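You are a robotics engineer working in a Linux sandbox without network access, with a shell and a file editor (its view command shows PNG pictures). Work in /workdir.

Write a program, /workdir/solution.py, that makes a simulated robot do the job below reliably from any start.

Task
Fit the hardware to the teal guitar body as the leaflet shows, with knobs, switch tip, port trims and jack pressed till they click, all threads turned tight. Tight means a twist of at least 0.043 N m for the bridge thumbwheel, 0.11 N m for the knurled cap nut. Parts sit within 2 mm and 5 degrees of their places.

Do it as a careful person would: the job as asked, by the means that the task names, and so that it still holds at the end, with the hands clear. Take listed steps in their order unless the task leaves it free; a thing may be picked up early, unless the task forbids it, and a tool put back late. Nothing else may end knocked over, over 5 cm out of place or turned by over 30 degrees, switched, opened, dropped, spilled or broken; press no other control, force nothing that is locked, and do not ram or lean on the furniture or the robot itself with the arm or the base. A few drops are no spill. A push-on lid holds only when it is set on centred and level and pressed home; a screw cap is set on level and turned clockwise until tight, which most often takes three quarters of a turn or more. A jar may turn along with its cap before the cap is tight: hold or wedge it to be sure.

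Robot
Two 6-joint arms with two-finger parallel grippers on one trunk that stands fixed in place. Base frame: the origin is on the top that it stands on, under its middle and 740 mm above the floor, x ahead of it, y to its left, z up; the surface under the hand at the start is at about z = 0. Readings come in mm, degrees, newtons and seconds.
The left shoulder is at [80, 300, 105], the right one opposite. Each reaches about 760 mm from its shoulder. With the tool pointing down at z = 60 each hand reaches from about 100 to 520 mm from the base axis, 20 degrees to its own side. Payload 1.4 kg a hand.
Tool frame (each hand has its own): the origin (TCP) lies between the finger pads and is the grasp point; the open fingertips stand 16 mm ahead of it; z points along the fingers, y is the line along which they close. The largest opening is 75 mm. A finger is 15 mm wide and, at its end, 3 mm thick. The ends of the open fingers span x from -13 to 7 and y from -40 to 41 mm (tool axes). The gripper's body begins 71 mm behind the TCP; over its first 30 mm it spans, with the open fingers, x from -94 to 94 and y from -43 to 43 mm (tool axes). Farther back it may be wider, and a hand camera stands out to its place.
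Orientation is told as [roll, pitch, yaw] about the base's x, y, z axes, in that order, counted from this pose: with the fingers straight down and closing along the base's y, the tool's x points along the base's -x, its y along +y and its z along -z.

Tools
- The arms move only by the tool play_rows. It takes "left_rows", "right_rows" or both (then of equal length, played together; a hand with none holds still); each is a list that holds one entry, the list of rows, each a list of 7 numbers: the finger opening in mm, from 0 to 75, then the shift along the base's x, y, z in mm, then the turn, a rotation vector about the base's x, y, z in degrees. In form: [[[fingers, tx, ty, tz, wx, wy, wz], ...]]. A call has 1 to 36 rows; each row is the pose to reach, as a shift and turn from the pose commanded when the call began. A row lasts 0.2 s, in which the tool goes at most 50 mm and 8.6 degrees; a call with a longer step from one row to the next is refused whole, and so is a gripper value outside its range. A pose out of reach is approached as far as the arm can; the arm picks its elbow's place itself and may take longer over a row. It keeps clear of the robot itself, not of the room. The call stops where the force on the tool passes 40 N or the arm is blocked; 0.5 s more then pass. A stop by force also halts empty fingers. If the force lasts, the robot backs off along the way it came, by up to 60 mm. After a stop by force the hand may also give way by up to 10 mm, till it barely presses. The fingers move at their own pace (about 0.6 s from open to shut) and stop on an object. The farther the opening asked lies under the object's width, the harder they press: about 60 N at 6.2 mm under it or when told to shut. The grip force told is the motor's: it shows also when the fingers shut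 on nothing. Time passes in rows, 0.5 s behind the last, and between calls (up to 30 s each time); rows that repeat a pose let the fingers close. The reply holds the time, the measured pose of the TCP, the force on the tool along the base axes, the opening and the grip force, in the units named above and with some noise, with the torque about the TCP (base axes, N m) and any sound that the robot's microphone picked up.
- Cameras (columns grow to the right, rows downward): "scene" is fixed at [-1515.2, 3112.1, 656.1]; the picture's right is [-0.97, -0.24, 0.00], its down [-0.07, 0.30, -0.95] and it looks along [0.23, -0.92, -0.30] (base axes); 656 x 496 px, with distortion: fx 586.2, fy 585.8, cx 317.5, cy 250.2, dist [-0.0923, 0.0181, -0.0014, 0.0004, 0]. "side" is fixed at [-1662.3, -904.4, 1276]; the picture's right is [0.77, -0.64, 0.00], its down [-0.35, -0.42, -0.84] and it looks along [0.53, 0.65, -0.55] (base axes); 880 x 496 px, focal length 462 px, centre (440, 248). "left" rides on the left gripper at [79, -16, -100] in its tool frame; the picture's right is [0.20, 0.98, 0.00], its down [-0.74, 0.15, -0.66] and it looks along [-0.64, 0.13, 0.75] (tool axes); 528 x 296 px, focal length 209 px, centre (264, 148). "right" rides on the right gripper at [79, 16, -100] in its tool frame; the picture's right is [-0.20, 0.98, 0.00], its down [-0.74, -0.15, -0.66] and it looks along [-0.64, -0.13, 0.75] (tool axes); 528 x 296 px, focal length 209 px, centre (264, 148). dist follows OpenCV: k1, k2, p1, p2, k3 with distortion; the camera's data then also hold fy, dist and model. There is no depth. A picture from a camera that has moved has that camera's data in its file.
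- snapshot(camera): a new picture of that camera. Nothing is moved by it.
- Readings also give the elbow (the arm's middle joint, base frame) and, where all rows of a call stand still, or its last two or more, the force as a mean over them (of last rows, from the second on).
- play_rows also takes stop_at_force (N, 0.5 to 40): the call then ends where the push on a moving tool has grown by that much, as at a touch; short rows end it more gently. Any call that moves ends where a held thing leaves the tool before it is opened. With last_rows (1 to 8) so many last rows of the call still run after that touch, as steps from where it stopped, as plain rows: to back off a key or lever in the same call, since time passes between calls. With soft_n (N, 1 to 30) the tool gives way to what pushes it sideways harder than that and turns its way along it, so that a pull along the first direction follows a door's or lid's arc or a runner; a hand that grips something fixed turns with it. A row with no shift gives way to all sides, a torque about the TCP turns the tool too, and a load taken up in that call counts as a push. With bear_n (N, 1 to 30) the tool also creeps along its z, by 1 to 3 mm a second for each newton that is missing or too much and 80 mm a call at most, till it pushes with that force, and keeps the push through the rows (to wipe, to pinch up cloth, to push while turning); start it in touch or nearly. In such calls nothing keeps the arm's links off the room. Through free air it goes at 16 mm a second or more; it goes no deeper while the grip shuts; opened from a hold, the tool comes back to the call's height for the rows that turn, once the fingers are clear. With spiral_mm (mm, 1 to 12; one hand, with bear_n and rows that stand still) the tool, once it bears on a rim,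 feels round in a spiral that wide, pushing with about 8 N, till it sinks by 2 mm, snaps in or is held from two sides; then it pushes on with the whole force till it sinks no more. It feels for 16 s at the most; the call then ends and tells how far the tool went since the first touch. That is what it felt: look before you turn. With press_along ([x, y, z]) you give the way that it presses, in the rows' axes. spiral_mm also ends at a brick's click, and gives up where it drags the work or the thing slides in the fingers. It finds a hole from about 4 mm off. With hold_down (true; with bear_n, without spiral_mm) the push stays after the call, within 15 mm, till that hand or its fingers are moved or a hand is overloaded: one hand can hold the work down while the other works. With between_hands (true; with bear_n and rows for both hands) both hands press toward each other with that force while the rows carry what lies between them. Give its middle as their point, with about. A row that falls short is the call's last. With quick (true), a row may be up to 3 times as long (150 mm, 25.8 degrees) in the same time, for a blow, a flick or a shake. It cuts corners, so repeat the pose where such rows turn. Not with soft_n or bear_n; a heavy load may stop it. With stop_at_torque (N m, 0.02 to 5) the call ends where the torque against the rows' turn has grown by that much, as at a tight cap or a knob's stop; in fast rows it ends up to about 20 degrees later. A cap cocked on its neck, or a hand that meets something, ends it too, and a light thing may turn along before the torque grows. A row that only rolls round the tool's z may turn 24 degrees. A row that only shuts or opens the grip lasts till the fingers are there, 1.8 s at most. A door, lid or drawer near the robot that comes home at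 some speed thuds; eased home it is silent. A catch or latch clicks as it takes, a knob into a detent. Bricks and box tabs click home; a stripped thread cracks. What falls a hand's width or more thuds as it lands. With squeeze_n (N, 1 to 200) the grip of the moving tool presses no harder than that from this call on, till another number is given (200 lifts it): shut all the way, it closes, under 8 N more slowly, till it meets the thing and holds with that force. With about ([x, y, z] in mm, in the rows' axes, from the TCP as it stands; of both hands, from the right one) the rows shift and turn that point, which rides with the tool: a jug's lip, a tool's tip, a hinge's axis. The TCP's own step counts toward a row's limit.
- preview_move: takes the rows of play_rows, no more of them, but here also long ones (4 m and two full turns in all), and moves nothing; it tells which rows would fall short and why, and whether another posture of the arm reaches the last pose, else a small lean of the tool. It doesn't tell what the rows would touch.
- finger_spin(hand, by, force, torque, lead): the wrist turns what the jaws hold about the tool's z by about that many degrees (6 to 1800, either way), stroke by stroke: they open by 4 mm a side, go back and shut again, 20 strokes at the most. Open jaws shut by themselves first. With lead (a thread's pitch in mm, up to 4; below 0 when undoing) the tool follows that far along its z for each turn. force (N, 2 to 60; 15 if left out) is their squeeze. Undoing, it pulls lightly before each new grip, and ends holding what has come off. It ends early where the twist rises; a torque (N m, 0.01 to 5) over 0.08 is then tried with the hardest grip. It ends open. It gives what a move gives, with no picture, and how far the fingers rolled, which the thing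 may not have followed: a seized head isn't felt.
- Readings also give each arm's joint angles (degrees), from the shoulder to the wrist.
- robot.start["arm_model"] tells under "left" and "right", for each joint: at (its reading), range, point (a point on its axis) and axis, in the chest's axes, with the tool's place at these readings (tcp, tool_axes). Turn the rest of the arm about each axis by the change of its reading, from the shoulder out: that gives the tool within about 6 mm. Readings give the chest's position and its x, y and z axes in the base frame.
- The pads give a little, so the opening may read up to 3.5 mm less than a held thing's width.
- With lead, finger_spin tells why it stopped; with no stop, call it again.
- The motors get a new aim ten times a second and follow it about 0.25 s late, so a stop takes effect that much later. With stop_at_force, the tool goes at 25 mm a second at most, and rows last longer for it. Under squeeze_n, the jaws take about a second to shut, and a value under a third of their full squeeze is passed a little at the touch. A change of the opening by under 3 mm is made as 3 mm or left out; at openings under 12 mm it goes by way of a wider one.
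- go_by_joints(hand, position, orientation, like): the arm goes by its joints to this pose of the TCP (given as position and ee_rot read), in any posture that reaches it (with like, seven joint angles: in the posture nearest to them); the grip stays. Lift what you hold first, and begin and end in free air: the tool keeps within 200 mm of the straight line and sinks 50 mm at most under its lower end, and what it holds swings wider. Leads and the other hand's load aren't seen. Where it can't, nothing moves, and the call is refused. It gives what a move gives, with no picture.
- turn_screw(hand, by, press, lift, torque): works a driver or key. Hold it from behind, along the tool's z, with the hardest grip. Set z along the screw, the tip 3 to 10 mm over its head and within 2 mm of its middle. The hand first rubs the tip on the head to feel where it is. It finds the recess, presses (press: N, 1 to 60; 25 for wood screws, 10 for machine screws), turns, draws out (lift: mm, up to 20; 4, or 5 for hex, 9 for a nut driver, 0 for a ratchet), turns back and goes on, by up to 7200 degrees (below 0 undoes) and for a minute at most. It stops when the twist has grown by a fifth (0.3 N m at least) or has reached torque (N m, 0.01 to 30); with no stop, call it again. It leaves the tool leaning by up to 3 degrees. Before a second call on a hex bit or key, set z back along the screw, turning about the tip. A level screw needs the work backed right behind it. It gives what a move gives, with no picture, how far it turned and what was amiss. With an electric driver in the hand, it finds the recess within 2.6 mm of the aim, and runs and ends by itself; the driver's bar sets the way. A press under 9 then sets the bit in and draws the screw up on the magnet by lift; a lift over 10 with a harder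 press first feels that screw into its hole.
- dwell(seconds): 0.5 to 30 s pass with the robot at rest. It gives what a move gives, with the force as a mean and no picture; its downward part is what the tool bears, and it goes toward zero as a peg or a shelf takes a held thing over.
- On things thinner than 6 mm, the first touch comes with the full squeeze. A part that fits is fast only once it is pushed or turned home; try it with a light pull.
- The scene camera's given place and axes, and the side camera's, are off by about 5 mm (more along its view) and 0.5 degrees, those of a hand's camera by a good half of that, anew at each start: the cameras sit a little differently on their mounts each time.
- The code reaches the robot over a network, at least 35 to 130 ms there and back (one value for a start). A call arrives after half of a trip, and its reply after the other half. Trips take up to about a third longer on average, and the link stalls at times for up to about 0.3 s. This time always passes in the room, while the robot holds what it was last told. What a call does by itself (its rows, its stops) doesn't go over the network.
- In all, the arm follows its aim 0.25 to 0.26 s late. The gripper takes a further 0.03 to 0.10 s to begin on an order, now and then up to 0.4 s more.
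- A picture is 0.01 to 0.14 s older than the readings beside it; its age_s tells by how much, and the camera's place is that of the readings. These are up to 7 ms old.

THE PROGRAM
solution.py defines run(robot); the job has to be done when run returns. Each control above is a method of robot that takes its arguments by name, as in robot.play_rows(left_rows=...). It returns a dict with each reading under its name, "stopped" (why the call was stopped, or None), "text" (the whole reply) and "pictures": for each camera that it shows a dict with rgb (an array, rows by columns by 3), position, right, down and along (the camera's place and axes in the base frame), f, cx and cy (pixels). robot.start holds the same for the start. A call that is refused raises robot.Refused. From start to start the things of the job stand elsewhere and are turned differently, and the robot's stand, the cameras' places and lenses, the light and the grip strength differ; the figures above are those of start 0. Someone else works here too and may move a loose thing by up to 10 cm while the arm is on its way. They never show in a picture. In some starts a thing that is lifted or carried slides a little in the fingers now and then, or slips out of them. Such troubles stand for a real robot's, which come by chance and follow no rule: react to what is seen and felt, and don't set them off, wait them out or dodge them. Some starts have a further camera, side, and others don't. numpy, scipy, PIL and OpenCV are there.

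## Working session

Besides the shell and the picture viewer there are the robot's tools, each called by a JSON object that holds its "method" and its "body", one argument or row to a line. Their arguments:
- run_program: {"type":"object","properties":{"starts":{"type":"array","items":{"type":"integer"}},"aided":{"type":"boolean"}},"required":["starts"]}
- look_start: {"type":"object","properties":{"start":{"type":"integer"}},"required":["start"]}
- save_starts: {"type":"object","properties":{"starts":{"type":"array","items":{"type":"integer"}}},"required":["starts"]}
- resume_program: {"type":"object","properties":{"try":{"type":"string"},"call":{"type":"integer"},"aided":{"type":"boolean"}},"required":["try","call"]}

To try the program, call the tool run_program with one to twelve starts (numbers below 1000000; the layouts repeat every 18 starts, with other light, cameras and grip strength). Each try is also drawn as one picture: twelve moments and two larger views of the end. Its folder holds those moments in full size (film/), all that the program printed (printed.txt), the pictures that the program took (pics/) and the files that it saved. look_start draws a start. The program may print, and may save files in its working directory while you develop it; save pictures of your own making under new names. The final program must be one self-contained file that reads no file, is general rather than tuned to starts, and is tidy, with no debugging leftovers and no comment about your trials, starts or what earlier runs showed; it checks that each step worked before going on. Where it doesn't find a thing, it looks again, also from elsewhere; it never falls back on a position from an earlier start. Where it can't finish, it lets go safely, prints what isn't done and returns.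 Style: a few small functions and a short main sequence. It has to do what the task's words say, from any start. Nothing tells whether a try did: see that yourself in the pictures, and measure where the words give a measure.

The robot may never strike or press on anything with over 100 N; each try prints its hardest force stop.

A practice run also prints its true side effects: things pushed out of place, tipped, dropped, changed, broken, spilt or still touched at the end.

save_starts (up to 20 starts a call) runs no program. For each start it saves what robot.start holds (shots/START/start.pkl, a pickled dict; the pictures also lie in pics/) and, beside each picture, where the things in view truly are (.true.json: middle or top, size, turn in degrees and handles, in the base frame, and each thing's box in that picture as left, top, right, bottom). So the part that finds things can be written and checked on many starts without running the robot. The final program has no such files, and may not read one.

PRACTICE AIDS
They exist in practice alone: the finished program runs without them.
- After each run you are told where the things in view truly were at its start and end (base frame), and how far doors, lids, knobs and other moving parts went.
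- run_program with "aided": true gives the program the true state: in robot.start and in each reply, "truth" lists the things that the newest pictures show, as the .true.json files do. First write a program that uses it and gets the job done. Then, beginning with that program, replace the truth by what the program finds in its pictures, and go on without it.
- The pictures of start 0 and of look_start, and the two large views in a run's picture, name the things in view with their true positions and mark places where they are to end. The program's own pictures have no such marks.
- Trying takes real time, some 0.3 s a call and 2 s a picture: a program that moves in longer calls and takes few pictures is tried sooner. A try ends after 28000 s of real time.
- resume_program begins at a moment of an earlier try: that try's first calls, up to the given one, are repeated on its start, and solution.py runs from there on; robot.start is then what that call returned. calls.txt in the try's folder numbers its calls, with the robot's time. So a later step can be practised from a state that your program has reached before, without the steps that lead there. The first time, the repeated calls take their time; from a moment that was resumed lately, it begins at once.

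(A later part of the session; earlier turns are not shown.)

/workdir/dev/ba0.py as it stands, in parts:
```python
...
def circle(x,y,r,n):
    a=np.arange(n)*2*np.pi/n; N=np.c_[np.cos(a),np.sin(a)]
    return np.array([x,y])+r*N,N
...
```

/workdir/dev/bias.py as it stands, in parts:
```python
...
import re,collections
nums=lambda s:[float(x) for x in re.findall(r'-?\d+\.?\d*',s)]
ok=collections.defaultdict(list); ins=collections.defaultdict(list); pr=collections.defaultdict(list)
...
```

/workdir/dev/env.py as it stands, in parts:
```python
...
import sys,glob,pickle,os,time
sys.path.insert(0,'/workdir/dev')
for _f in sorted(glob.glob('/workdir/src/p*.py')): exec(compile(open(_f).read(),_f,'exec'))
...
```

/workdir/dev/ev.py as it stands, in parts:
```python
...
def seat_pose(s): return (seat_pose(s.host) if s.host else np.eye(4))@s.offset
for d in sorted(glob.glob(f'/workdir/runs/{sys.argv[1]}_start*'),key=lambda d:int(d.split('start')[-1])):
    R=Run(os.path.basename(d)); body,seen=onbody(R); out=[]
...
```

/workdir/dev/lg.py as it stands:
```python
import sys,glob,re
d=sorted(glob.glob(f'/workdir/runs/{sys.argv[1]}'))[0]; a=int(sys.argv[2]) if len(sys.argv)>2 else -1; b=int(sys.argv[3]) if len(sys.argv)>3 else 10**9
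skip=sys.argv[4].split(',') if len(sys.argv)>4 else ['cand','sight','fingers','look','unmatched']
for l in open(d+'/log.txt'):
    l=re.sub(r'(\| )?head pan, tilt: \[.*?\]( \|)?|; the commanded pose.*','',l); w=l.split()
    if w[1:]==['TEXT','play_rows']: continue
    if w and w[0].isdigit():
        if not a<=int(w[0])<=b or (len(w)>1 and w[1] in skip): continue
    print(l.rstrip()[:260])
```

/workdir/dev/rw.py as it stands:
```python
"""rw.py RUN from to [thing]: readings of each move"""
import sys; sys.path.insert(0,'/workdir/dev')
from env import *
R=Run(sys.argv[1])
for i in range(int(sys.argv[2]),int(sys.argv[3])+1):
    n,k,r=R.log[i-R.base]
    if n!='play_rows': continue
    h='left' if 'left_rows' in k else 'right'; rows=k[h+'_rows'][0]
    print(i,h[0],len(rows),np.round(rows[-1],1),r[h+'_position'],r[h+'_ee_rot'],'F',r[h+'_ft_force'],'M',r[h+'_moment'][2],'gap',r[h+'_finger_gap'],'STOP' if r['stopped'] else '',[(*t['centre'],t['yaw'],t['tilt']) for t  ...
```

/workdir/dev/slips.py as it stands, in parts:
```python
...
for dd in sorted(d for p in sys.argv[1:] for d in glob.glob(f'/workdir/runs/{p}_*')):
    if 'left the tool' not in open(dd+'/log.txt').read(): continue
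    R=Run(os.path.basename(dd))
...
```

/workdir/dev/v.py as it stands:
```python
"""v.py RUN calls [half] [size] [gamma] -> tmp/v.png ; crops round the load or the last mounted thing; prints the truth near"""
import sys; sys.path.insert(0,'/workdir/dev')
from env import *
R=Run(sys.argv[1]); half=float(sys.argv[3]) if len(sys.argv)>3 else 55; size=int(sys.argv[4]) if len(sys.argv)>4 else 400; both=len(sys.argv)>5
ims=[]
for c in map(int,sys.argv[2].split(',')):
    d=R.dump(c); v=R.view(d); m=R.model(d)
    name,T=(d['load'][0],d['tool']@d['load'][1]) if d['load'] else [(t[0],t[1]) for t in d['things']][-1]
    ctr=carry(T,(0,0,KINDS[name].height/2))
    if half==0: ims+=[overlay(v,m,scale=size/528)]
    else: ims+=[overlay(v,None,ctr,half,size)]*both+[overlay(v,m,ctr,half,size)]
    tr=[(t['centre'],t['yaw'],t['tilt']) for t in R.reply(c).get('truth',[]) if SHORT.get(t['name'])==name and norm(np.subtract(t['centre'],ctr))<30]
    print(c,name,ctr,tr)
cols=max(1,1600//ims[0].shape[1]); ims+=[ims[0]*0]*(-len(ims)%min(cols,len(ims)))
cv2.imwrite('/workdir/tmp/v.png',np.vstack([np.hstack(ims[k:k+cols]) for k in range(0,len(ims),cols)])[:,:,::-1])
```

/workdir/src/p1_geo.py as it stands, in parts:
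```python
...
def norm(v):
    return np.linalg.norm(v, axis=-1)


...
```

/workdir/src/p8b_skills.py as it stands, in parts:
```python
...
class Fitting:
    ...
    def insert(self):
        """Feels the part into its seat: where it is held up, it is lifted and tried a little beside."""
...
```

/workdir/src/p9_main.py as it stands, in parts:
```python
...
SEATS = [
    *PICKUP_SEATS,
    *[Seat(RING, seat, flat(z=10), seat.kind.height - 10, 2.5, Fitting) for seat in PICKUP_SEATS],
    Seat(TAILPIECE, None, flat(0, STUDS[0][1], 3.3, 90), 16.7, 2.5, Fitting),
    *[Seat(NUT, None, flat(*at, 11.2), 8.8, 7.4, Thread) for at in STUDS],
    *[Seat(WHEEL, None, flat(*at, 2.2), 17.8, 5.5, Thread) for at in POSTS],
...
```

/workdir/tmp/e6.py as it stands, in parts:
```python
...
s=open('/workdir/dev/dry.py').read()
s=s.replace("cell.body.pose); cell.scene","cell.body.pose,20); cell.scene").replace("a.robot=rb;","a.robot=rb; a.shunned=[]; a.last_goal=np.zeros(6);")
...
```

View /workdir/tmp/v.png

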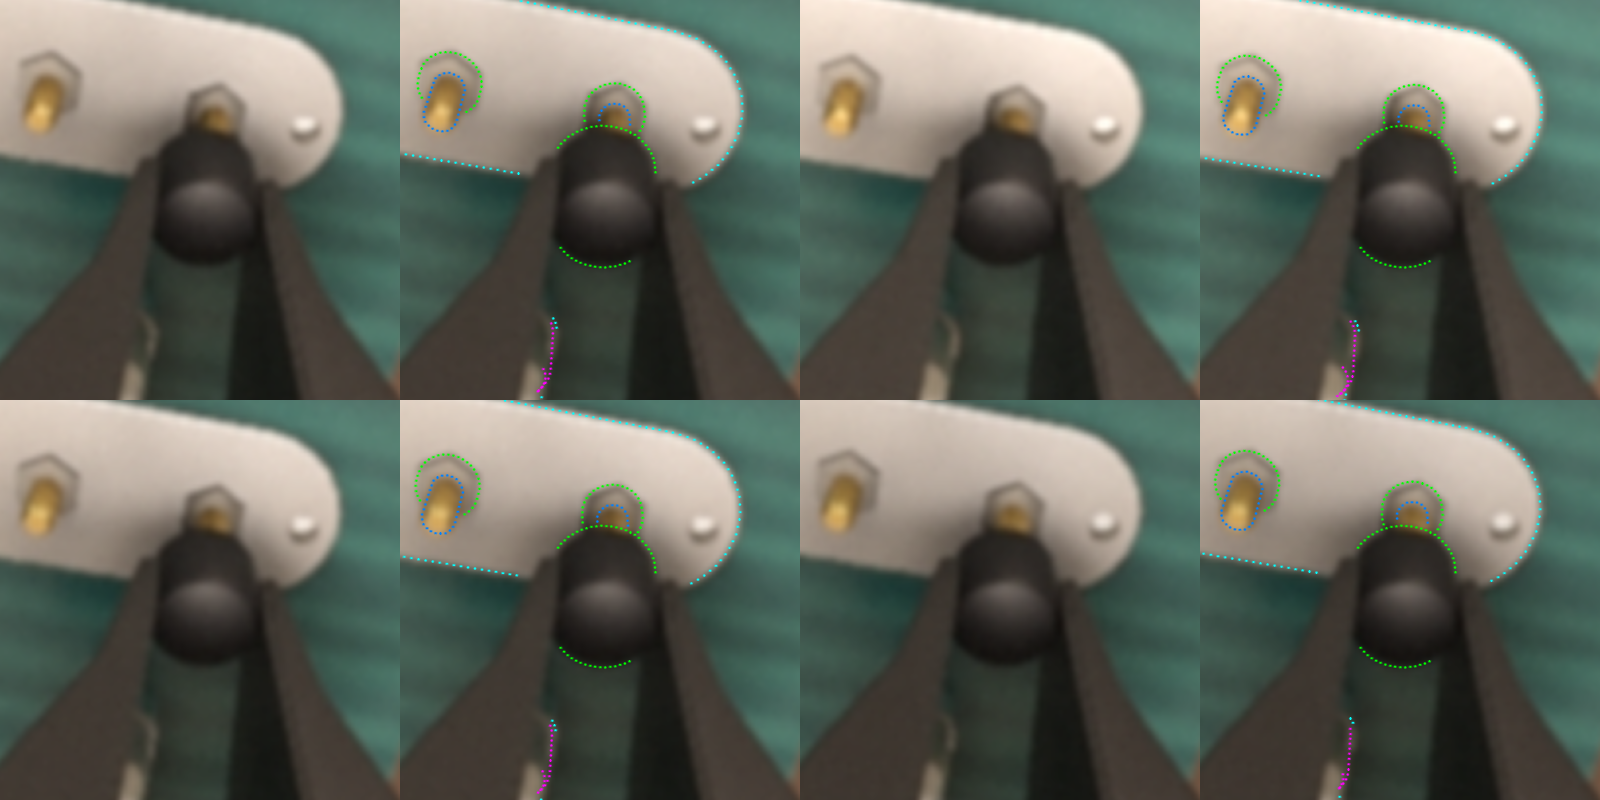

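```bash
cd /workdir; cat > dev/t36.py <<'E'
import sys,re; sys.path.insert(0,'/workdir/dev')
from env import *
nums=lambda s:[float(x) for x in re.findall(r'-?\d+\.?\d*',s)]
kinds=sys.argv[2].split(',')
ims=[]
for kind in kinds:
    seat=[s for s in SEATS if s.kind.name==kind][0]
    im=np.full((400,400,3),255,np.uint8); px=lambda p:(int(200+p[0]*70),int(200-p[1]*70))
    for k in range(-2,3): cv2.line(im,px((k,-3)),px((k,3)),(220,220,220)); cv2.line(im,px((-3,k)),px((3,k)),(220,220,220))
    for d in sorted(glob.glob(f'/workdir/runs/{sys.argv[1]}_start*')):
        ray=None; ep=[]
        for l in open(d+'/log.txt'):
            m=re.match(r'(\d+) (TRY|PROBE) ([a-z ]+?) (-?\d.*)',l)
            if not m or m[3]!=kind: continue
            v=nums(m[4])
            if m[2]=='PROBE': ray=np.array(v[1:3]); ray/=norm(ray); err=v[0]; slant=np.hypot(v[1],v[2])/-v[3]; continue
            off=np.array(v[3:5]); p=(off@(ray[1],-ray[0]),off@ray); ok=v[5]-v[9]+seat.entry<seat.inside
            cv2.circle(im,px(p),3,(0,160,0) if ok else (0,0,255),-1 if v[0]==0 or ok else 1)
            if v[0]==0: ep=[]
            ep.append('%.1f,%.1f%s'%(*p,'*' if ok else ''))
            if len(ep)>3 and (ok or v[0]==15): print(kind,d[-7:],m[1],'probe',err,'slant %.2f'%slant,' '.join(ep))
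    cv2.putText(im,kind,(5,20),0,0.6,(0,0,0),1); ims.append(im)
ims+=[ims[0]*0]*(-len(ims)%4)
cv2.imwrite('/workdir/tmp/v.png',np.vstack([np.hstack(ims[k:k+4]) for k in range(0,len(ims),4)]))
E
python3 dev/t36.py '01[678]' "knob,switch tip,small port trim,large port trim,jack,thumbwheel,cap nut,control panel"
```

```text
knob start13 1074 probe 0.21 slant 0.64 1.1,-0.3 0.4,-0.8 -0.3,-0.9 -0.1,0.2*
knob start13 1143 probe 0.05 slant 0.64 -0.7,-1.6 -0.3,-1.3 -0.3,-1.3 -0.0,0.1*
knob start19 1120 probe -0.91 slant 0.80 0.4,-1.4 -1.3,0.7 0.6,-1.0 0.3,0.6*
knob start19 1208 probe -3.01 slant 0.99 1.5,0.5 0.6,-0.6 0.1,-0.7 0.1,1.0*
knob start24 1093 probe -0.14 slant 0.62 0.0,-0.4 0.0,-0.7 -0.2,-0.6 -0.3,-0.1 0.8,-0.4 -0.2,-0.7 0.7,0.1 0.3,-1.3 -0.7,-0.1 2.0,0.7 -2.0,-1.7 -0.4,1.0 2.0,-1.3 -1.0,-1.1 0.9,1.3 0.9,-2.1
knob start24 1368 probe -3.19 slant 0.64 -0.2,-0.2* 1.1,-0.0* -0.1,-0.8 -0.8,0.2*
knob start24 1398 probe -3.26 slant 0.64 -0.2,-0.2* 1.1,-0.0* -0.1,-0.8 -0.8,0.2* 0.3,-1.3*
knob start24 1430 probe -3.53 slant 0.64 -0.2,-0.2* 1.1,-0.0* -0.1,-0.8 -0.8,0.2* 0.3,-1.3* 0.5,-0.9*
knob start24 1463 probe -3.37 slant 0.63 -0.2,-0.2* 1.1,-0.0* -0.1,-0.8 -0.8,0.2* 0.3,-1.3* 0.5,-0.9* 0.0,1.8*
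knob start30 1150 probe -2.74 slant 0.15 -0.2,-0.3 2.6,-0.6 2.0,-2.0 -0.3,-0.1*
knob start30 1203 probe 0.04 slant 0.15 -0.2,-0.3 2.6,-0.6 2.0,-2.0 -0.3,-0.1* 2.4,-1.1 0.0,-0.9 -0.3,-0.0*
knob start30 1232 probe 0.04 slant 0.15 -0.2,-0.3 2.6,-0.6 2.0,-2.0 -0.3,-0.1* 2.4,-1.1 0.0,-0.9 -0.3,-0.0* 2.4,-1.4 -0.6,-0.2*
knob start30 1278 probe -0.23 slant 0.15 -0.2,-0.3 2.6,-0.6 2.0,-2.0 -0.3,-0.1* 2.4,-1.1 0.0,-0.9 -0.3,-0.0* 2.4,-1.4 -0.6,-0.2* 0.6,0.7 2.8,-2.6 -0.3,-0.0*
knob start30 1334 probe 0.16 slant 0.15 -0.2,-0.3 2.6,-0.6 2.0,-2.0 -0.3,-0.1* 2.4,-1.1 0.0,-0.9 -0.3,-0.0* 2.4,-1.4 -0.6,-0.2* 0.6,0.7 2.8,-2.6 -0.3,-0.0* 3.9,-1.2 0.2,-1.8 1.8,-0.4 2.7,-3.2
knob start32 1364 probe -5.45 slant 0.67 0.4,-0.4 -0.3,-0.4 0.1,-1.0 -0.3,0.1 1.3,-1.0 0.5,-1.6 0.8,0.3 0.1,-1.5 -0.7,-0.4 0.8,-0.2 -0.3,-1.8 -0.1,1.5 0.9,-1.2 -0.8,-0.7 0.9,1.6 0.2,-2.6
knob start34 1307 probe 0.73 slant 0.65 -0.8,-1.2 1.3,-0.8 0.5,-1.3 -0.3,0.4*
switch tip _start4 1037 probe -0.2 slant 0.55 -0.2,0.1 -1.3,-1.2 -0.6,-1.5 -0.9,0.0 1.2,-0.1 -0.3,-0.2 0.1,1.1*
switch tip _start9 1070 probe 0.2 slant 0.44 0.1,-0.4 -0.9,-0.2 -1.0,-0.1 -1.2,0.9*
switch tip _start9 1176 probe -1.93 slant 0.17 0.1,-0.4 -0.9,-0.2 -1.0,-0.1 -1.2,0.9* 1.3,-0.2 -1.1,-0.5 -0.6,0.3 0.1,-1.6 -1.6,-0.5*
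switch tip start23 1015 probe -7.78 slant 1.68 0.6,1.1 0.3,1.0 0.2,-0.3 -0.3,-0.1*
switch tip start32 1052 probe -0.44 slant 0.47 -0.0,-1.9 0.8,2.7 0.3,-0.9 -0.8,0.8*
switch tip start33 1017 probe -0.59 slant 1.68 0.6,-0.4 0.1,1.4 -0.1,-0.7 0.2,1.6*
small port trim start31 1782 probe -0.05 slant 0.63 -0.6,-0.0 -0.0,0.2 -1.5,-0.8 -0.7,0.9 -0.2,0.1 -0.4,-0.8 -0.8,1.5 1.5,-0.3*
small port trim start32 1864 probe -0.02 slant 0.65 0.4,0.6 0.1,0.1 -0.3,-0.7 -0.8,1.3 -0.0,-0.2 -0.3,-0.8 0.9,1.2 0.3,-0.6 -0.9,0.6 1.5,0.6 -1.0,-1.3 -0.8,1.5 0.2,-0.2 -1.5,-0.4 -0.2,2.4 0.7,-2.6
jack start13 1363 probe 0.06 slant 0.21 1.6,-0.2 2.3,1.6 1.3,0.4 1.3,-0.6 1.2,0.8 1.3,0.1*
jack start31 1421 probe -0.03 slant 0.14 2.0,2.2 1.1,0.5 2.2,0.7 1.6,1.3 1.6,1.3 1.6,0.7 0.4,0.4 2.5,2.9 2.2,-0.6 0.6,2.0 3.0,1.5 1.1,-1.3 0.7,1.8 2.3,0.4 -1.6,0.6 3.0,3.7
thumbwheel start34 974 probe -0.84 slant 0.69 1.2,-0.5 -0.4,-0.3 0.7,-0.4 0.2,0.0 1.8,0.3 0.1,-0.0 0.0,1.3 2.2,-0.1 -1.5,1.9 1.3,0.6 -0.7,-0.3 0.3,2.5 1.6,-0.1 -1.4,-0.2 0.7,2.1*
cap nut _start3 526 probe -0.08 slant 0.51 -1.4,-0.9 1.6,-1.2 3.7,-0.6 2.5,-1.4 -0.2,-0.2 -0.2,-0.4 -0.2,0.2*
control panel start25 1256 probe -0.03 slant 0.21 1.0,-1.2 -0.3,-1.8 -0.9,-1.6 -0.3,-0.4 0.5,-1.4 -0.6,-2.0 0.7,-0.1 0.3,-2.4 -0.5,-0.3 0.8,-0.1 -1.2,-3.3 -0.6,0.8 0.0,-2.8 -2.1,-2.6 0.7,0.5 0.0,-2.5
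```

View /workdir/tmp/v.png

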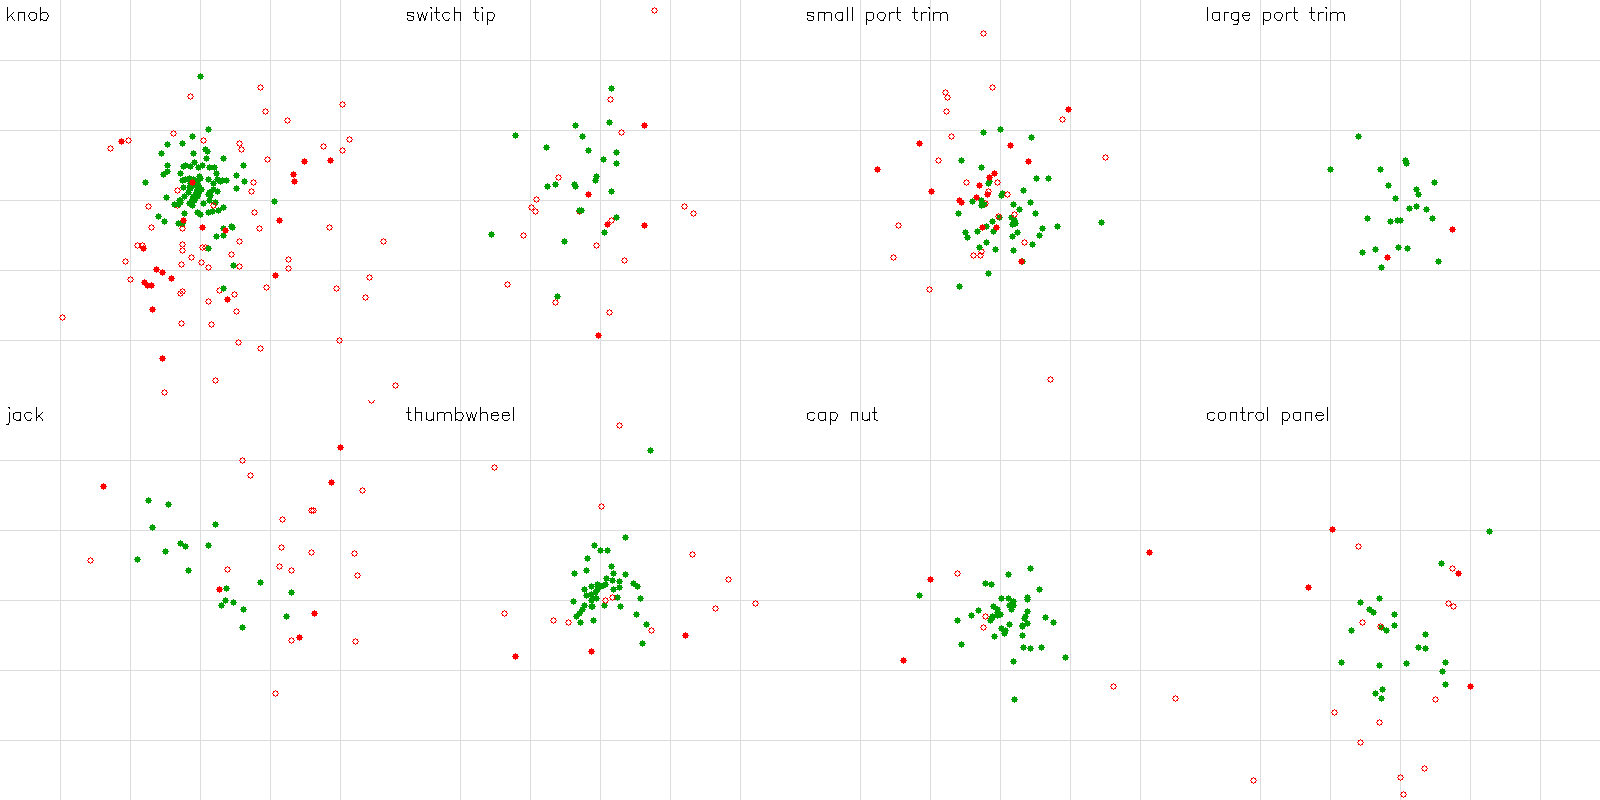

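```bash
cd /workdir; S=cand,sight,fingers,look,unmatched,line,focus,TEXT,locate,load; python3 dev/lg.py 018_start24 1231 1370 $S | cut -c1-150 | head -70; echo; python3 dev/lg.py 018_start30 1080 1205 $S,push | cut -c1-150 | head -50
```

```text
1231 INSPECT knob 0.99 55 0.17 [0.13 0.37 -0.36 3.04 -1.12 0.01]
1231 CHECKPOINT knob real 2814 cpu 119
1231 PLAN knob left 145.1 False 39.0 39.0 [425.5 779.4] 32
1237 at grasp [0.08 0.41 -0.22 -0.04 0.05 0.08]
1238 gripped 17.6 19 [1.70 1.00 1.00]
1243 push 3.30 left 8.39 lag -0.31 [-0.20 -0.70 0.10]
1244 push 3.61 left 5.36 lag 0.27 [-0.40 -0.90 4.70]
1245 push 3.03 left 4.77 lag 2.71 [-4.80 1.30 11.4]
1246 put down [169.7 467.4 -1.67] 0.88 [-2.40 1.00 6.40]
1248 PLAN knob left 0.02 True 0.00 0.05 [169.7 467.4] 32
1253 at grasp [-0.65 -0.27 -0.39 0.17 0.03 -0.06]
1254 gripped 17.6 19 [-0.30 -0.40 1.70]
1258 SLIP 0.63 0.85 [-2.41 0.28 2.79 -0.00 -0.03 0.00]
1261 push 3.30 left 8.36 lag -0.02 [-0.90 -0.50 0.80]
1262 push 3.32 left 4.77 lag -0.29 [0.10 -0.50 1.00]
1263 push 3.59 left 1.82 lag 0.34 [-0.10 -0.30 4.10]
1264 push 2.22 left 1.35 lag 2.10 [2.20 0.40 11.0]
1265 push 1.50 left 1.15 lag 3.39 [1.60 1.00 16.9]
1266 PROBE knob -4.17 [0.19 0.51 -0.84] [-4.16 2.59 8.23 0.10 -0.46 0.15] [1.60 1.00 16.9]
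1270 SLIP 0.63 0.84 [-1.88 0.32 3.05 -0.00 -0.03 0.00]
1275 push 3.30 left 15.4 lag 0.49 [1.30 0.90 -0.30]
1276 push 2.81 left 12.5 lag 0.40 [1.20 -0.10 0.80]
1277 push 2.90 left 11.5 lag 2.31 [0.70 2.90 8.70]
1278 push 1.50 left 11.3 lag 3.60 [1.80 2.20 12.0]
1279 TRY knob 0 [0.00 0.00] [-0.27 -0.10 9.12 -0.09 -0.21 0.23] 12.2 [1.80 2.20 12.0]
1281 press 7 -0.14 [0.19 0.68] [-1.70 0.80 9.90] 0
1282 press 12 -0.40 [-0.02 1.00] [2.10 0.60 14.0] 0
1283 press 17 -0.57 [0.01 1.25] [-1.20 -0.20 17.4] 0
1284 press 22 -1.24 [-0.39 1.06] [0.90 1.10 23.0] 0
1286 PRESSED 10.7 False
1294 push 3.30 left 9.17 lag 0.56 [0.10 0.20 0.50]
1295 push 2.74 left 6.08 lag 0.21 [0.40 0.60 0.90]
1296 push 3.09 left 3.47 lag 0.69 [0.10 -0.30 1.40]
1297 push 2.61 left 2.16 lag 2.00 [2.50 1.40 10.8]
1298 push 1.50 left 1.75 lag 3.08 [1.60 1.90 16.5]
1299 PROBE knob -3.43 [0.19 0.51 -0.84] [-4.03 2.07 8.97 0.07 -0.37 -0.01] [1.60 1.90 16.5]
1303 SLIP 0.66 0.90 [-1.87 0.27 3.05 -0.00 -0.03 0.00]
1307 push 3.30 left 15.7 lag 0.69 [0.50 0.70 0.50]
1308 push 2.61 left 13.0 lag 0.60 [-0.30 0.00 1.10]
1309 push 2.70 left 11.7 lag 2.00 [2.90 1.00 8.00]
1310 push 1.50 left 11.4 lag 3.26 [2.40 2.20 12.7]
1311 TRY knob 1 [0.00 0.00] [0.99 -0.39 9.17 -0.14 0.03 -0.12] 12.2 [2.40 2.20 12.7]
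1313 press 7 -0.66 [-0.18 0.16] [1.70 2.20 15.3] 0
1314 press 12 -0.68 [0.20 0.68] [-0.10 1.10 18.0] 0
1315 press 17 -0.83 [0.02 0.71] [-1.10 0.30 20.3] 0
1316 press 22 -1.65 [-0.39 0.08] [0.60 0.90 25.0] 0
1318 PRESSED 11.1 False
1323 push 3.30 left 9.79 lag 0.50 [-0.50 1.20 0.50]
1324 push 2.80 left 7.28 lag 0.79 [0.30 -0.40 0.40]
1325 push 2.51 left 4.17 lag 0.19 [-0.60 0.80 0.20]
1326 push 3.11 left 2.66 lag 1.79 [2.10 2.40 6.30]
1327 push 1.51 left 2.21 lag 2.86 [2.10 1.90 12.7]
1328 PROBE knob -3.24 [0.18 0.51 -0.84] [-4.75 1.00 9.16 0.10 0.01 0.01] [2.10 1.90 12.7]
1332 SLIP 0.69 0.90 [-1.83 0.25 2.97 -0.00 -0.03 0.00]
1337 push 3.30 left 15.4 lag 0.26 [-0.80 0.90 0.40]
1338 push 3.04 left 13.2 lag 1.08 [-0.10 -0.10 0.70]
1339 push 2.22 left 11.7 lag 1.81 [2.30 2.30 9.10]
1340 push 1.50 left 11.5 lag 3.07 [2.30 1.40 11.1]
1341 TRY knob 2 [-0.18 -0.47] [-0.38 -0.73 9.20 0.14 -0.20 -0.12] 12.2 [2.30 1.40 11.1]
1343 press 7 -0.47 [0.08 0.45] [0.50 1.40 10.4] 0
1344 press 12 -0.82 [0.39 0.81] [-0.70 0.60 16.3] 0
1345 press 17 -1.11 [0.20 0.88] [1.00 0.90 20.8] 0
1346 press 22 -2.16 [-0.14 0.81] [-1.00 1.60 23.9] 0
1348 PRESSED 9.39 False
1352 push 3.30 left 9.93 lag 1.12 [0.70 0.00 1.20]
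1353 push 2.18 left 7.34 lag 0.71 [0.20 -0.30 1.00]
1354 push 2.59 left 5.13 lag 1.09 [-0.70 -0.10 0.80]
1355 push 2.21 left 2.77 lag 0.94 [0.70 0.40 2.50]
1356 push 2.36 left 2.36 lag 2.90 [3.10 1.70 12.5]
1357 PROBE knob -3.19 [0.18 0.51 -0.84] [-4.47 2.43 9.21 0.03 -0.19 0.23] [3.10 1.70 12.5]

1081 INSPECT knob 1.00 48 -0.33 [-0.22 -0.64 -0.67 -1.95 0.66 0.00]
1081 CHECKPOINT knob real 2543 cpu 112
1081 PLAN knob right 97.7 True 28.0 28.0 [223.4 248.3] 32
1086 at grasp [0.24 -0.45 -0.54 0.00 0.05 0.02]
1087 gripped 17.6 19 [1.40 2.80 1.40]
1099 SLIP 0.77 1.00 [-1.03 -0.27 1.54 0.00 -0.07 0.00]
1099 PROBE knob -2.91 [-0.14 -0.06 -0.99] [4.08 0.71 9.49 1.12 -0.10 -0.10] [0.00 -2.10 6.00]
1111 TRY knob 0 [0.00 0.00] [0.36 -0.10 11.1 0.55 -0.15 -0.49] 12.3 [-1.60 -4.80 10.4]
1118 SLIP 0.81 1.00 [-1.39 -0.22 1.97 0.00 -0.06 0.00]
1118 TRY knob 1 [0.00 0.00] [-0.49 2.64 9.88 0.78 -0.15 -0.02] 12.3 [0.00 -1.30 7.00]
1126 PROBE knob -2.74 [-0.13 -0.08 -0.99] [3.36 -0.92 9.66 -0.21 -0.32 0.05] [0.20 -0.40 4.80]
1136 TRY knob 2 [0.22 0.45] [0.66 2.75 12.4 0.75 -0.44 -0.20] 12.3 [-1.90 0.60 4.90]
1150 TRY knob 3 [0.07 -0.61] [0.21 -0.23 4.99 0.23 -0.14 -0.20] 12.3 [-1.60 -3.40 9.50]
1152 press 7 -1.34 [0.07 -1.22] [-0.10 -0.60 9.40] 0
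1153 press 12 -2.35 [-0.52 -1.49] [-0.40 -2.50 17.4] 0
1154 press 17 -3.19 [-0.46 -1.96] [-0.90 -0.30 18.3] 0
1155 press 22 -4.97 [-1.21 -1.85] [-0.60 -1.20 24.2] 0
1156 press 22 -6.19 [-2.38 -0.77] [-3.10 -4.70 26.4] 0
1158 PRESSED 5.09 False
1169 TRY knob 4 [-0.51 0.33] [-0.33 2.64 12.5 1.03 -0.11 -0.33] 12.3 [0.90 -3.40 6.20]
1180 PROBE knob 0.04 [-0.14 -0.06 -0.99] [4.26 1.05 12.4 1.07 0.04 -0.15] [0.80 -3.30 6.70]
1191 TRY knob 5 [0.76 0.31] [0.82 0.37 12.6 0.24 -0.49 -0.29] 12.4 [-0.70 -4.20 8.70]
1203 TRY knob 6 [-0.60 -0.93] [0.12 -0.25 4.59 0.35 -0.64 0.23] 12.4 [-1.30 -3.50 9.10]
1205 press 7 -1.34 [-0.20 -0.98] [-0.80 -2.10 9.60] 0
```

```bash
cd /workdir; python3 dev/rw.py 018_start30 1104 1158 "black knob" | python3 -c "
import sys,re
for l in sys.stdin:
    a,b=l.rsplit('[(',1) if '[(' in l else (l,'')
    t=[x for x in re.findall(r'([\d.-]+), ([\d.-]+), ([\d.-]+), [\d.-]+, (\d+)',b) if float(x[2])>52]
    print(a[:170],t)
" | cut -c1-230;  python3 dev/v.py 018_start30 1118,1136,1150,1158 45 400 1
```

```text
1104 r 2 [ 0.  -0.3  0.6  0.7  0.3 -0.2 -0.1] [253.7, -270.5, 83.0] [2.7, 28.9, -101.6] F [1.9, -0.1, 0.2] M -0.02 gap 17.6   [('255.0', '-269.0', '65.0', '1')]
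1105 r 2 [ 0.   0.4  0.2  0.9  0.1 -0.1 -0.1] [254.0, -269.7, 83.9] [2.9, 29.1, -101.5] F [0.9, -1.5, -0.5] M 0.0 gap 17.6   [('256.0', '-268.0', '66.0', '0')]
1107 r 2 [ 0.   0.3 -0.1  0.5 -0.   0.   0. ] [254.0, -269.3, 84.0] [2.8, 29.1, -101.5] F [0.8, -0.9, -1.0] M 0.04 gap 17.6   [('256.0', '-268.0', '66.0', '0')]
1108 r 2 [ 0.  -0.  -0.1 -3.5  0.   0.  -0. ] [254.7, -269.7, 81.3] [2.9, 29.1, -101.5] F [0.2, -0.4, 0.7] M 0.03 gap 17.6   [('256.0', '-268.0', '64.0', '0')]
1109 r 2 [ 0.  -0.  -0.1 -2.5 -0.  -0.  -0. ] [254.7, -270.2, 80.0] [2.9, 29.3, -101.7] F [-0.8, -1.3, 3.8] M -0.01 gap 17.6   [('256.0', '-269.0', '62.0', '0')]
1110 r 2 [ 0.  -0.  -0.  -1.5 -0.  -0.   0. ] [254.7, -270.0, 79.7] [2.9, 29.6, -101.8] F [-1.6, -4.8, 10.4] M -0.01 gap 17.6   [('256.0', '-269.0', '62.0', '0')]
1112 r 3 [ 0.   0.1  0.2  7.6 -0.  -0.   0. ] [254.4, -269.7, 85.1] [3.0, 29.6, -101.6] F [-0.4, -0.5, -1.4] M -0.01 gap 17.6   [('256.0', '-268.0', '67.0', '0')]
1113 r 2 [ 0.   0.   0.5 -0.8 -0.4  0.1  0.4] [255.2, -269.2, 84.8] [2.8, 29.3, -101.2] F [-0.7, -0.8, 0.1] M -0.02 gap 17.6   [('257.0', '-268.0', '67.0', '0')]
1114 r 2 [ 0.  -0.6  0.1 -0.5 -0.2 -0.  -0. ] [254.0, -269.4, 84.1] [2.7, 29.0, -101.3] F [0.3, -0.7, 0.4] M 0.0 gap 17.6   [('256.0', '-268.0', '66.0', '1')]
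1116 r 2 [ 0.  -0.  -0.1 -3.5  0.   0.  -0. ] [253.9, -268.8, 81.1] [2.7, 29.0, -101.3] F [1.1, -2.6, 2.9] M 0.03 gap 17.6   [('255.0', '-268.0', '64.0', '1')]
1117 r 2 [ 0.  -0.  -0.1 -3.   0.   0.  -0. ] [254.2, -267.6, 80.8] [2.8, 29.9, -101.4] F [0.0, -1.3, 7.0] M 0.01 gap 17.6   [('256.0', '-266.0', '64.0', '0')]
1119 r 3 [ 0.   0.1  0.2  8.6 -0.  -0.   0. ] [255.0, -267.9, 86.7] [2.8, 29.3, -101.2] F [-0.5, -0.9, -2.0] M -0.02 gap 17.6   [('257.0', '-267.0', '69.0', '0')]
1120 r 2 [ 0.   3.9 -2.5  2.7 -0.2  0.1 -0.1] [258.6, -270.7, 88.8] [2.9, 29.2, -101.2] F [-1.0, 0.1, 0.3] M -0.01 gap 17.6   [('261.0', '-269.0', '71.0', '1')]
1122 r 2 [ 0.  -0.  -0.1 -3.4 -0.  -0.  -0. ] [258.7, -270.5, 86.3] [2.8, 29.2, -101.2] F [0.6, -0.1, 1.1] M 0.04 gap 17.6   [('260.0', '-269.0', '69.0', '0')]
1123 r 2 [ 0.  -0.  -0.1 -2.4 -0.  -0.  -0. ] [257.7, -271.5, 83.5] [3.0, 28.7, -101.2] F [0.0, -0.9, 0.3] M -0.04 gap 17.6   [('259.0', '-270.0', '66.0', '1')]
1124 r 2 [ 0.  -0.1 -0.  -3.1  0.   0.1  0. ] [258.0, -271.7, 81.4] [3.1, 28.7, -101.3] F [0.5, -0.7, 2.2] M 0.0 gap 17.6   [('260.0', '-270.0', '64.0', '1')]
1125 r 2 [ 0.  -0.  -0.  -2.1  0.   0.   0. ] [258.5, -270.1, 81.0] [3.2, 29.1, -101.2] F [0.2, -0.4, 4.8] M 0.02 gap 17.6   [('260.0', '-269.0', '64.0', '1')]
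1127 r 3 [ 0.   0.1  0.1  6.1 -0.  -0.   0. ] [258.1, -271.0, 84.6] [3.1, 28.9, -101.3] F [0.6, -0.2, -0.9] M -0.03 gap 17.6   [('260.0', '-269.0', '67.0', '1')]
1128 r 2 [ 0.  -2.9  1.5 -0.5  0.4  0.2 -0.1] [255.5, -269.9, 84.2] [2.5, 29.0, -101.6] F [0.9, -1.4, 0.8] M 0.01 gap 17.6   [('257.0', '-268.0', '66.0', '1')]
1129 r 2 [ 0.  -0.2  0.3 -0.1  0.1 -0.2 -0.1] [255.2, -269.5, 83.6] [2.5, 29.0, -101.6] F [-0.1, 0.0, 0.2] M 0.02 gap 17.6   [('257.0', '-268.0', '66.0', '1')]
1131 r 2 [ 0.  -0.2  0.1  0.4  0.1 -0.3 -0. ] [254.0, -269.2, 83.1] [2.9, 29.2, -101.5] F [-0.2, 0.3, -1.1] M 0.01 gap 17.6   [('256.0', '-267.0', '65.0', '1')]
1132 r 2 [ 0.   0.6 -0.   0.7  0.1  0.   0.1] [255.0, -269.6, 84.2] [3.0, 29.2, -101.4] F [-0.8, 2.7, -0.7] M -0.02 gap 17.6   [('257.0', '-268.0', '66.0', '1')]
1134 r 2 [ 0.  -0.1 -0.1 -3.4  0.   0.  -0. ] [255.3, -269.4, 81.3] [3.0, 29.2, -101.4] F [0.4, 0.0, 2.9] M -0.01 gap 17.6   [('257.0', '-268.0', '64.0', '1')]
1135 r 2 [ 0.  -0.  -0.1 -2.8 -0.  -0.  -0. ] [255.2, -267.6, 81.0] [3.2, 30.1, -101.4] F [-1.9, 0.6, 4.9] M -0.02 gap 17.6   [('257.0', '-266.0', '64.0', '1')]
1137 r 3 [ 0.   0.1  0.1  6.  -0.  -0.   0. ] [255.5, -269.0, 84.1] [3.1, 29.6, -101.4] F [-0.4, -0.3, -1.2] M 0.01 gap 17.6   [('257.0', '-267.0', '66.0', '0')]
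1138 r 2 [ 0.  -0.5 -1.2 -0.1 -0.2  0.2  0.1] [255.1, -270.0, 83.8] [3.2, 29.5, -101.4] F [0.0, 1.0, 0.3] M -0.03 gap 17.6   [('257.0', '-268.0', '66.0', '1')]
1139 r 2 [ 0.  -0.2 -0.4  0.1 -0.1  0.2  0.1] [254.2, -271.5, 83.3] [2.9, 28.9, -101.1] F [0.6, -1.1, 0.4] M 0.06 gap 17.6   [('256.0', '-270.0', '65.0', '1')]
1141 r 2 [ 0.   0.4  0.6  0.6  0.3  0.  -0.3] [254.1, -271.3, 83.3] [2.6, 28.9, -101.6] F [-0.1, 0.0, 0.0] M 0.0 gap 17.6   [('256.0', '-270.0', '65.0', '1')]
1142 r 2 [ 0.   0.4  0.5  0.6  0.3 -0.2 -0. ] [254.6, -270.7, 84.3] [2.7, 29.2, -101.5] F [-1.4, 0.2, -0.5] M -0.02 gap 17.6   [('256.0', '-269.0', '66.0', '1')]
1144 r 2 [ 0.  -0.  -0.1 -3.4 -0.   0.  -0. ] [254.6, -270.8, 81.1] [2.8, 29.2, -101.5] F [-0.5, -0.3, 0.6] M 0.0 gap 17.6   [('256.0', '-269.0', '63.0', '1')]
1145 r 2 [ 0.  -0.  -0.1 -3.1 -0.  -0.  -0. ] [254.7, -270.4, 77.9] [2.8, 29.2, -101.4] F [-0.7, -0.4, 0.2] M 0.02 gap 17.6   [('256.0', '-269.0', '60.0', '1')]
1146 r 2 [ 0.  -0.  -0.1 -3.2 -0.  -0.  -0. ] [254.4, -270.4, 75.8] [2.7, 29.2, -101.5] F [0.0, 0.4, 0.8] M 0.02 gap 17.6   [('256.0', '-269.0', '58.0', '1')]
1147 r 2 [ 0.  -0.  -0.  -2.1 -0.  -0.  -0. ] [254.8, -270.3, 74.8] [2.9, 29.3, -101.4] F [-1.5, -2.3, 6.8] M 0.03 gap 17.6   [('256.0', '-269.0', '57.0', '0')]
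1148 r 2 [ 0.  -0.  -0.  -1.5 -0.  -0.  -0. ] [254.6, -270.1, 73.6] [2.9, 29.5, -101.5] F [-0.7, -3.3, 6.4] M 0.01 gap 17.6   [('256.0', '-269.0', '56.0', '0')]
1149 r 2 [ 0.  -0.  -0.  -1.5 -0.  -0.   0. ] [254.7, -270.0, 73.3] [2.9, 29.5, -101.4] F [-1.6, -3.4, 9.5] M 0.03 gap 17.6   [('256.0', '-269.0', '56.0', '0')]
1151 r 2 [ 0.   0.1  0.1  3.  -0.  -0.   0. ] [254.8, -270.1, 74.0] [2.7, 29.6, -101.5] F [-0.7, 0.0, 0.2] M 0.0 gap 17.6   [('257.0', '-269.0', '56.0', '0')]
1152 r 5 [ 0.  -1.8 -6.  -7.6 -2.6  0.8  0.3] [254.9, -271.4, 72.6] [2.6, 29.2, -101.4] F [-0.1, -0.6, 9.4] M -0.02 gap 17.6   [('257.0', '-269.0', '56.0', '0')]
1153 r 5 [ 0.  -1.3 -4.5 -6.1 -1.9  0.6  0.2] [254.3, -271.7, 71.7] [3.3, 29.1, -100.9] F [-0.4, -2.5, 17.4] M 0.01 gap 17.6   [('257.0', '-269.0', '56.0', '1')]
1154 r 5 [ 0.  -1.3 -4.6 -5.4 -1.9  0.6  0.2] [254.3, -271.8, 70.7] [3.0, 28.9, -100.9] F [-0.9, -0.3, 18.3] M 0.01 gap 17.6   [('257.0', '-269.0', '56.0', '1')]
1155 r 5 [ 0.  -1.3 -4.3 -5.3 -1.8  0.7  0.2] [253.5, -271.6, 68.9] [2.8, 28.8, -100.9] F [-0.6, -1.2, 24.2] M 0.05 gap 17.6   [('257.0', '-269.0', '55.0', '1')]
1156 r 5 [ 0.  -0.1  0.1 -1.8  0.   0.   0. ] [252.3, -270.5, 67.7] [2.7, 28.7, -100.6] F [-3.1, -4.7, 26.4] M 0.03 gap 17.6   [('257.0', '-269.0', '55.0', '1')]
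1157 r 5 [ 0.   5.7 19.6 24.2  8.3 -2.6 -0.8] [254.7, -270.1, 73.0] [3.4, 29.8, -100.6] F [-3.8, -4.3, 7.6] M 0.03 gap 17.6   [('257.0', '-269.0', '56.0', '1')]
1118 knob [ 249.02 -266.45   61.1 ] [([256.0, -266.0, 64.0], -94.0, 0)]
1136 knob [ 250.22 -265.94   63.64] [([257.0, -266.0, 64.0], -94.0, 1)]
1150 knob [ 249.79 -268.92   56.21] [([256.0, -269.0, 56.0], -94.0, 0)]
1158 knob [ 249.88 -268.99   56.22] [([257.0, -269.0, 56.0], -93.0, 1)]
```

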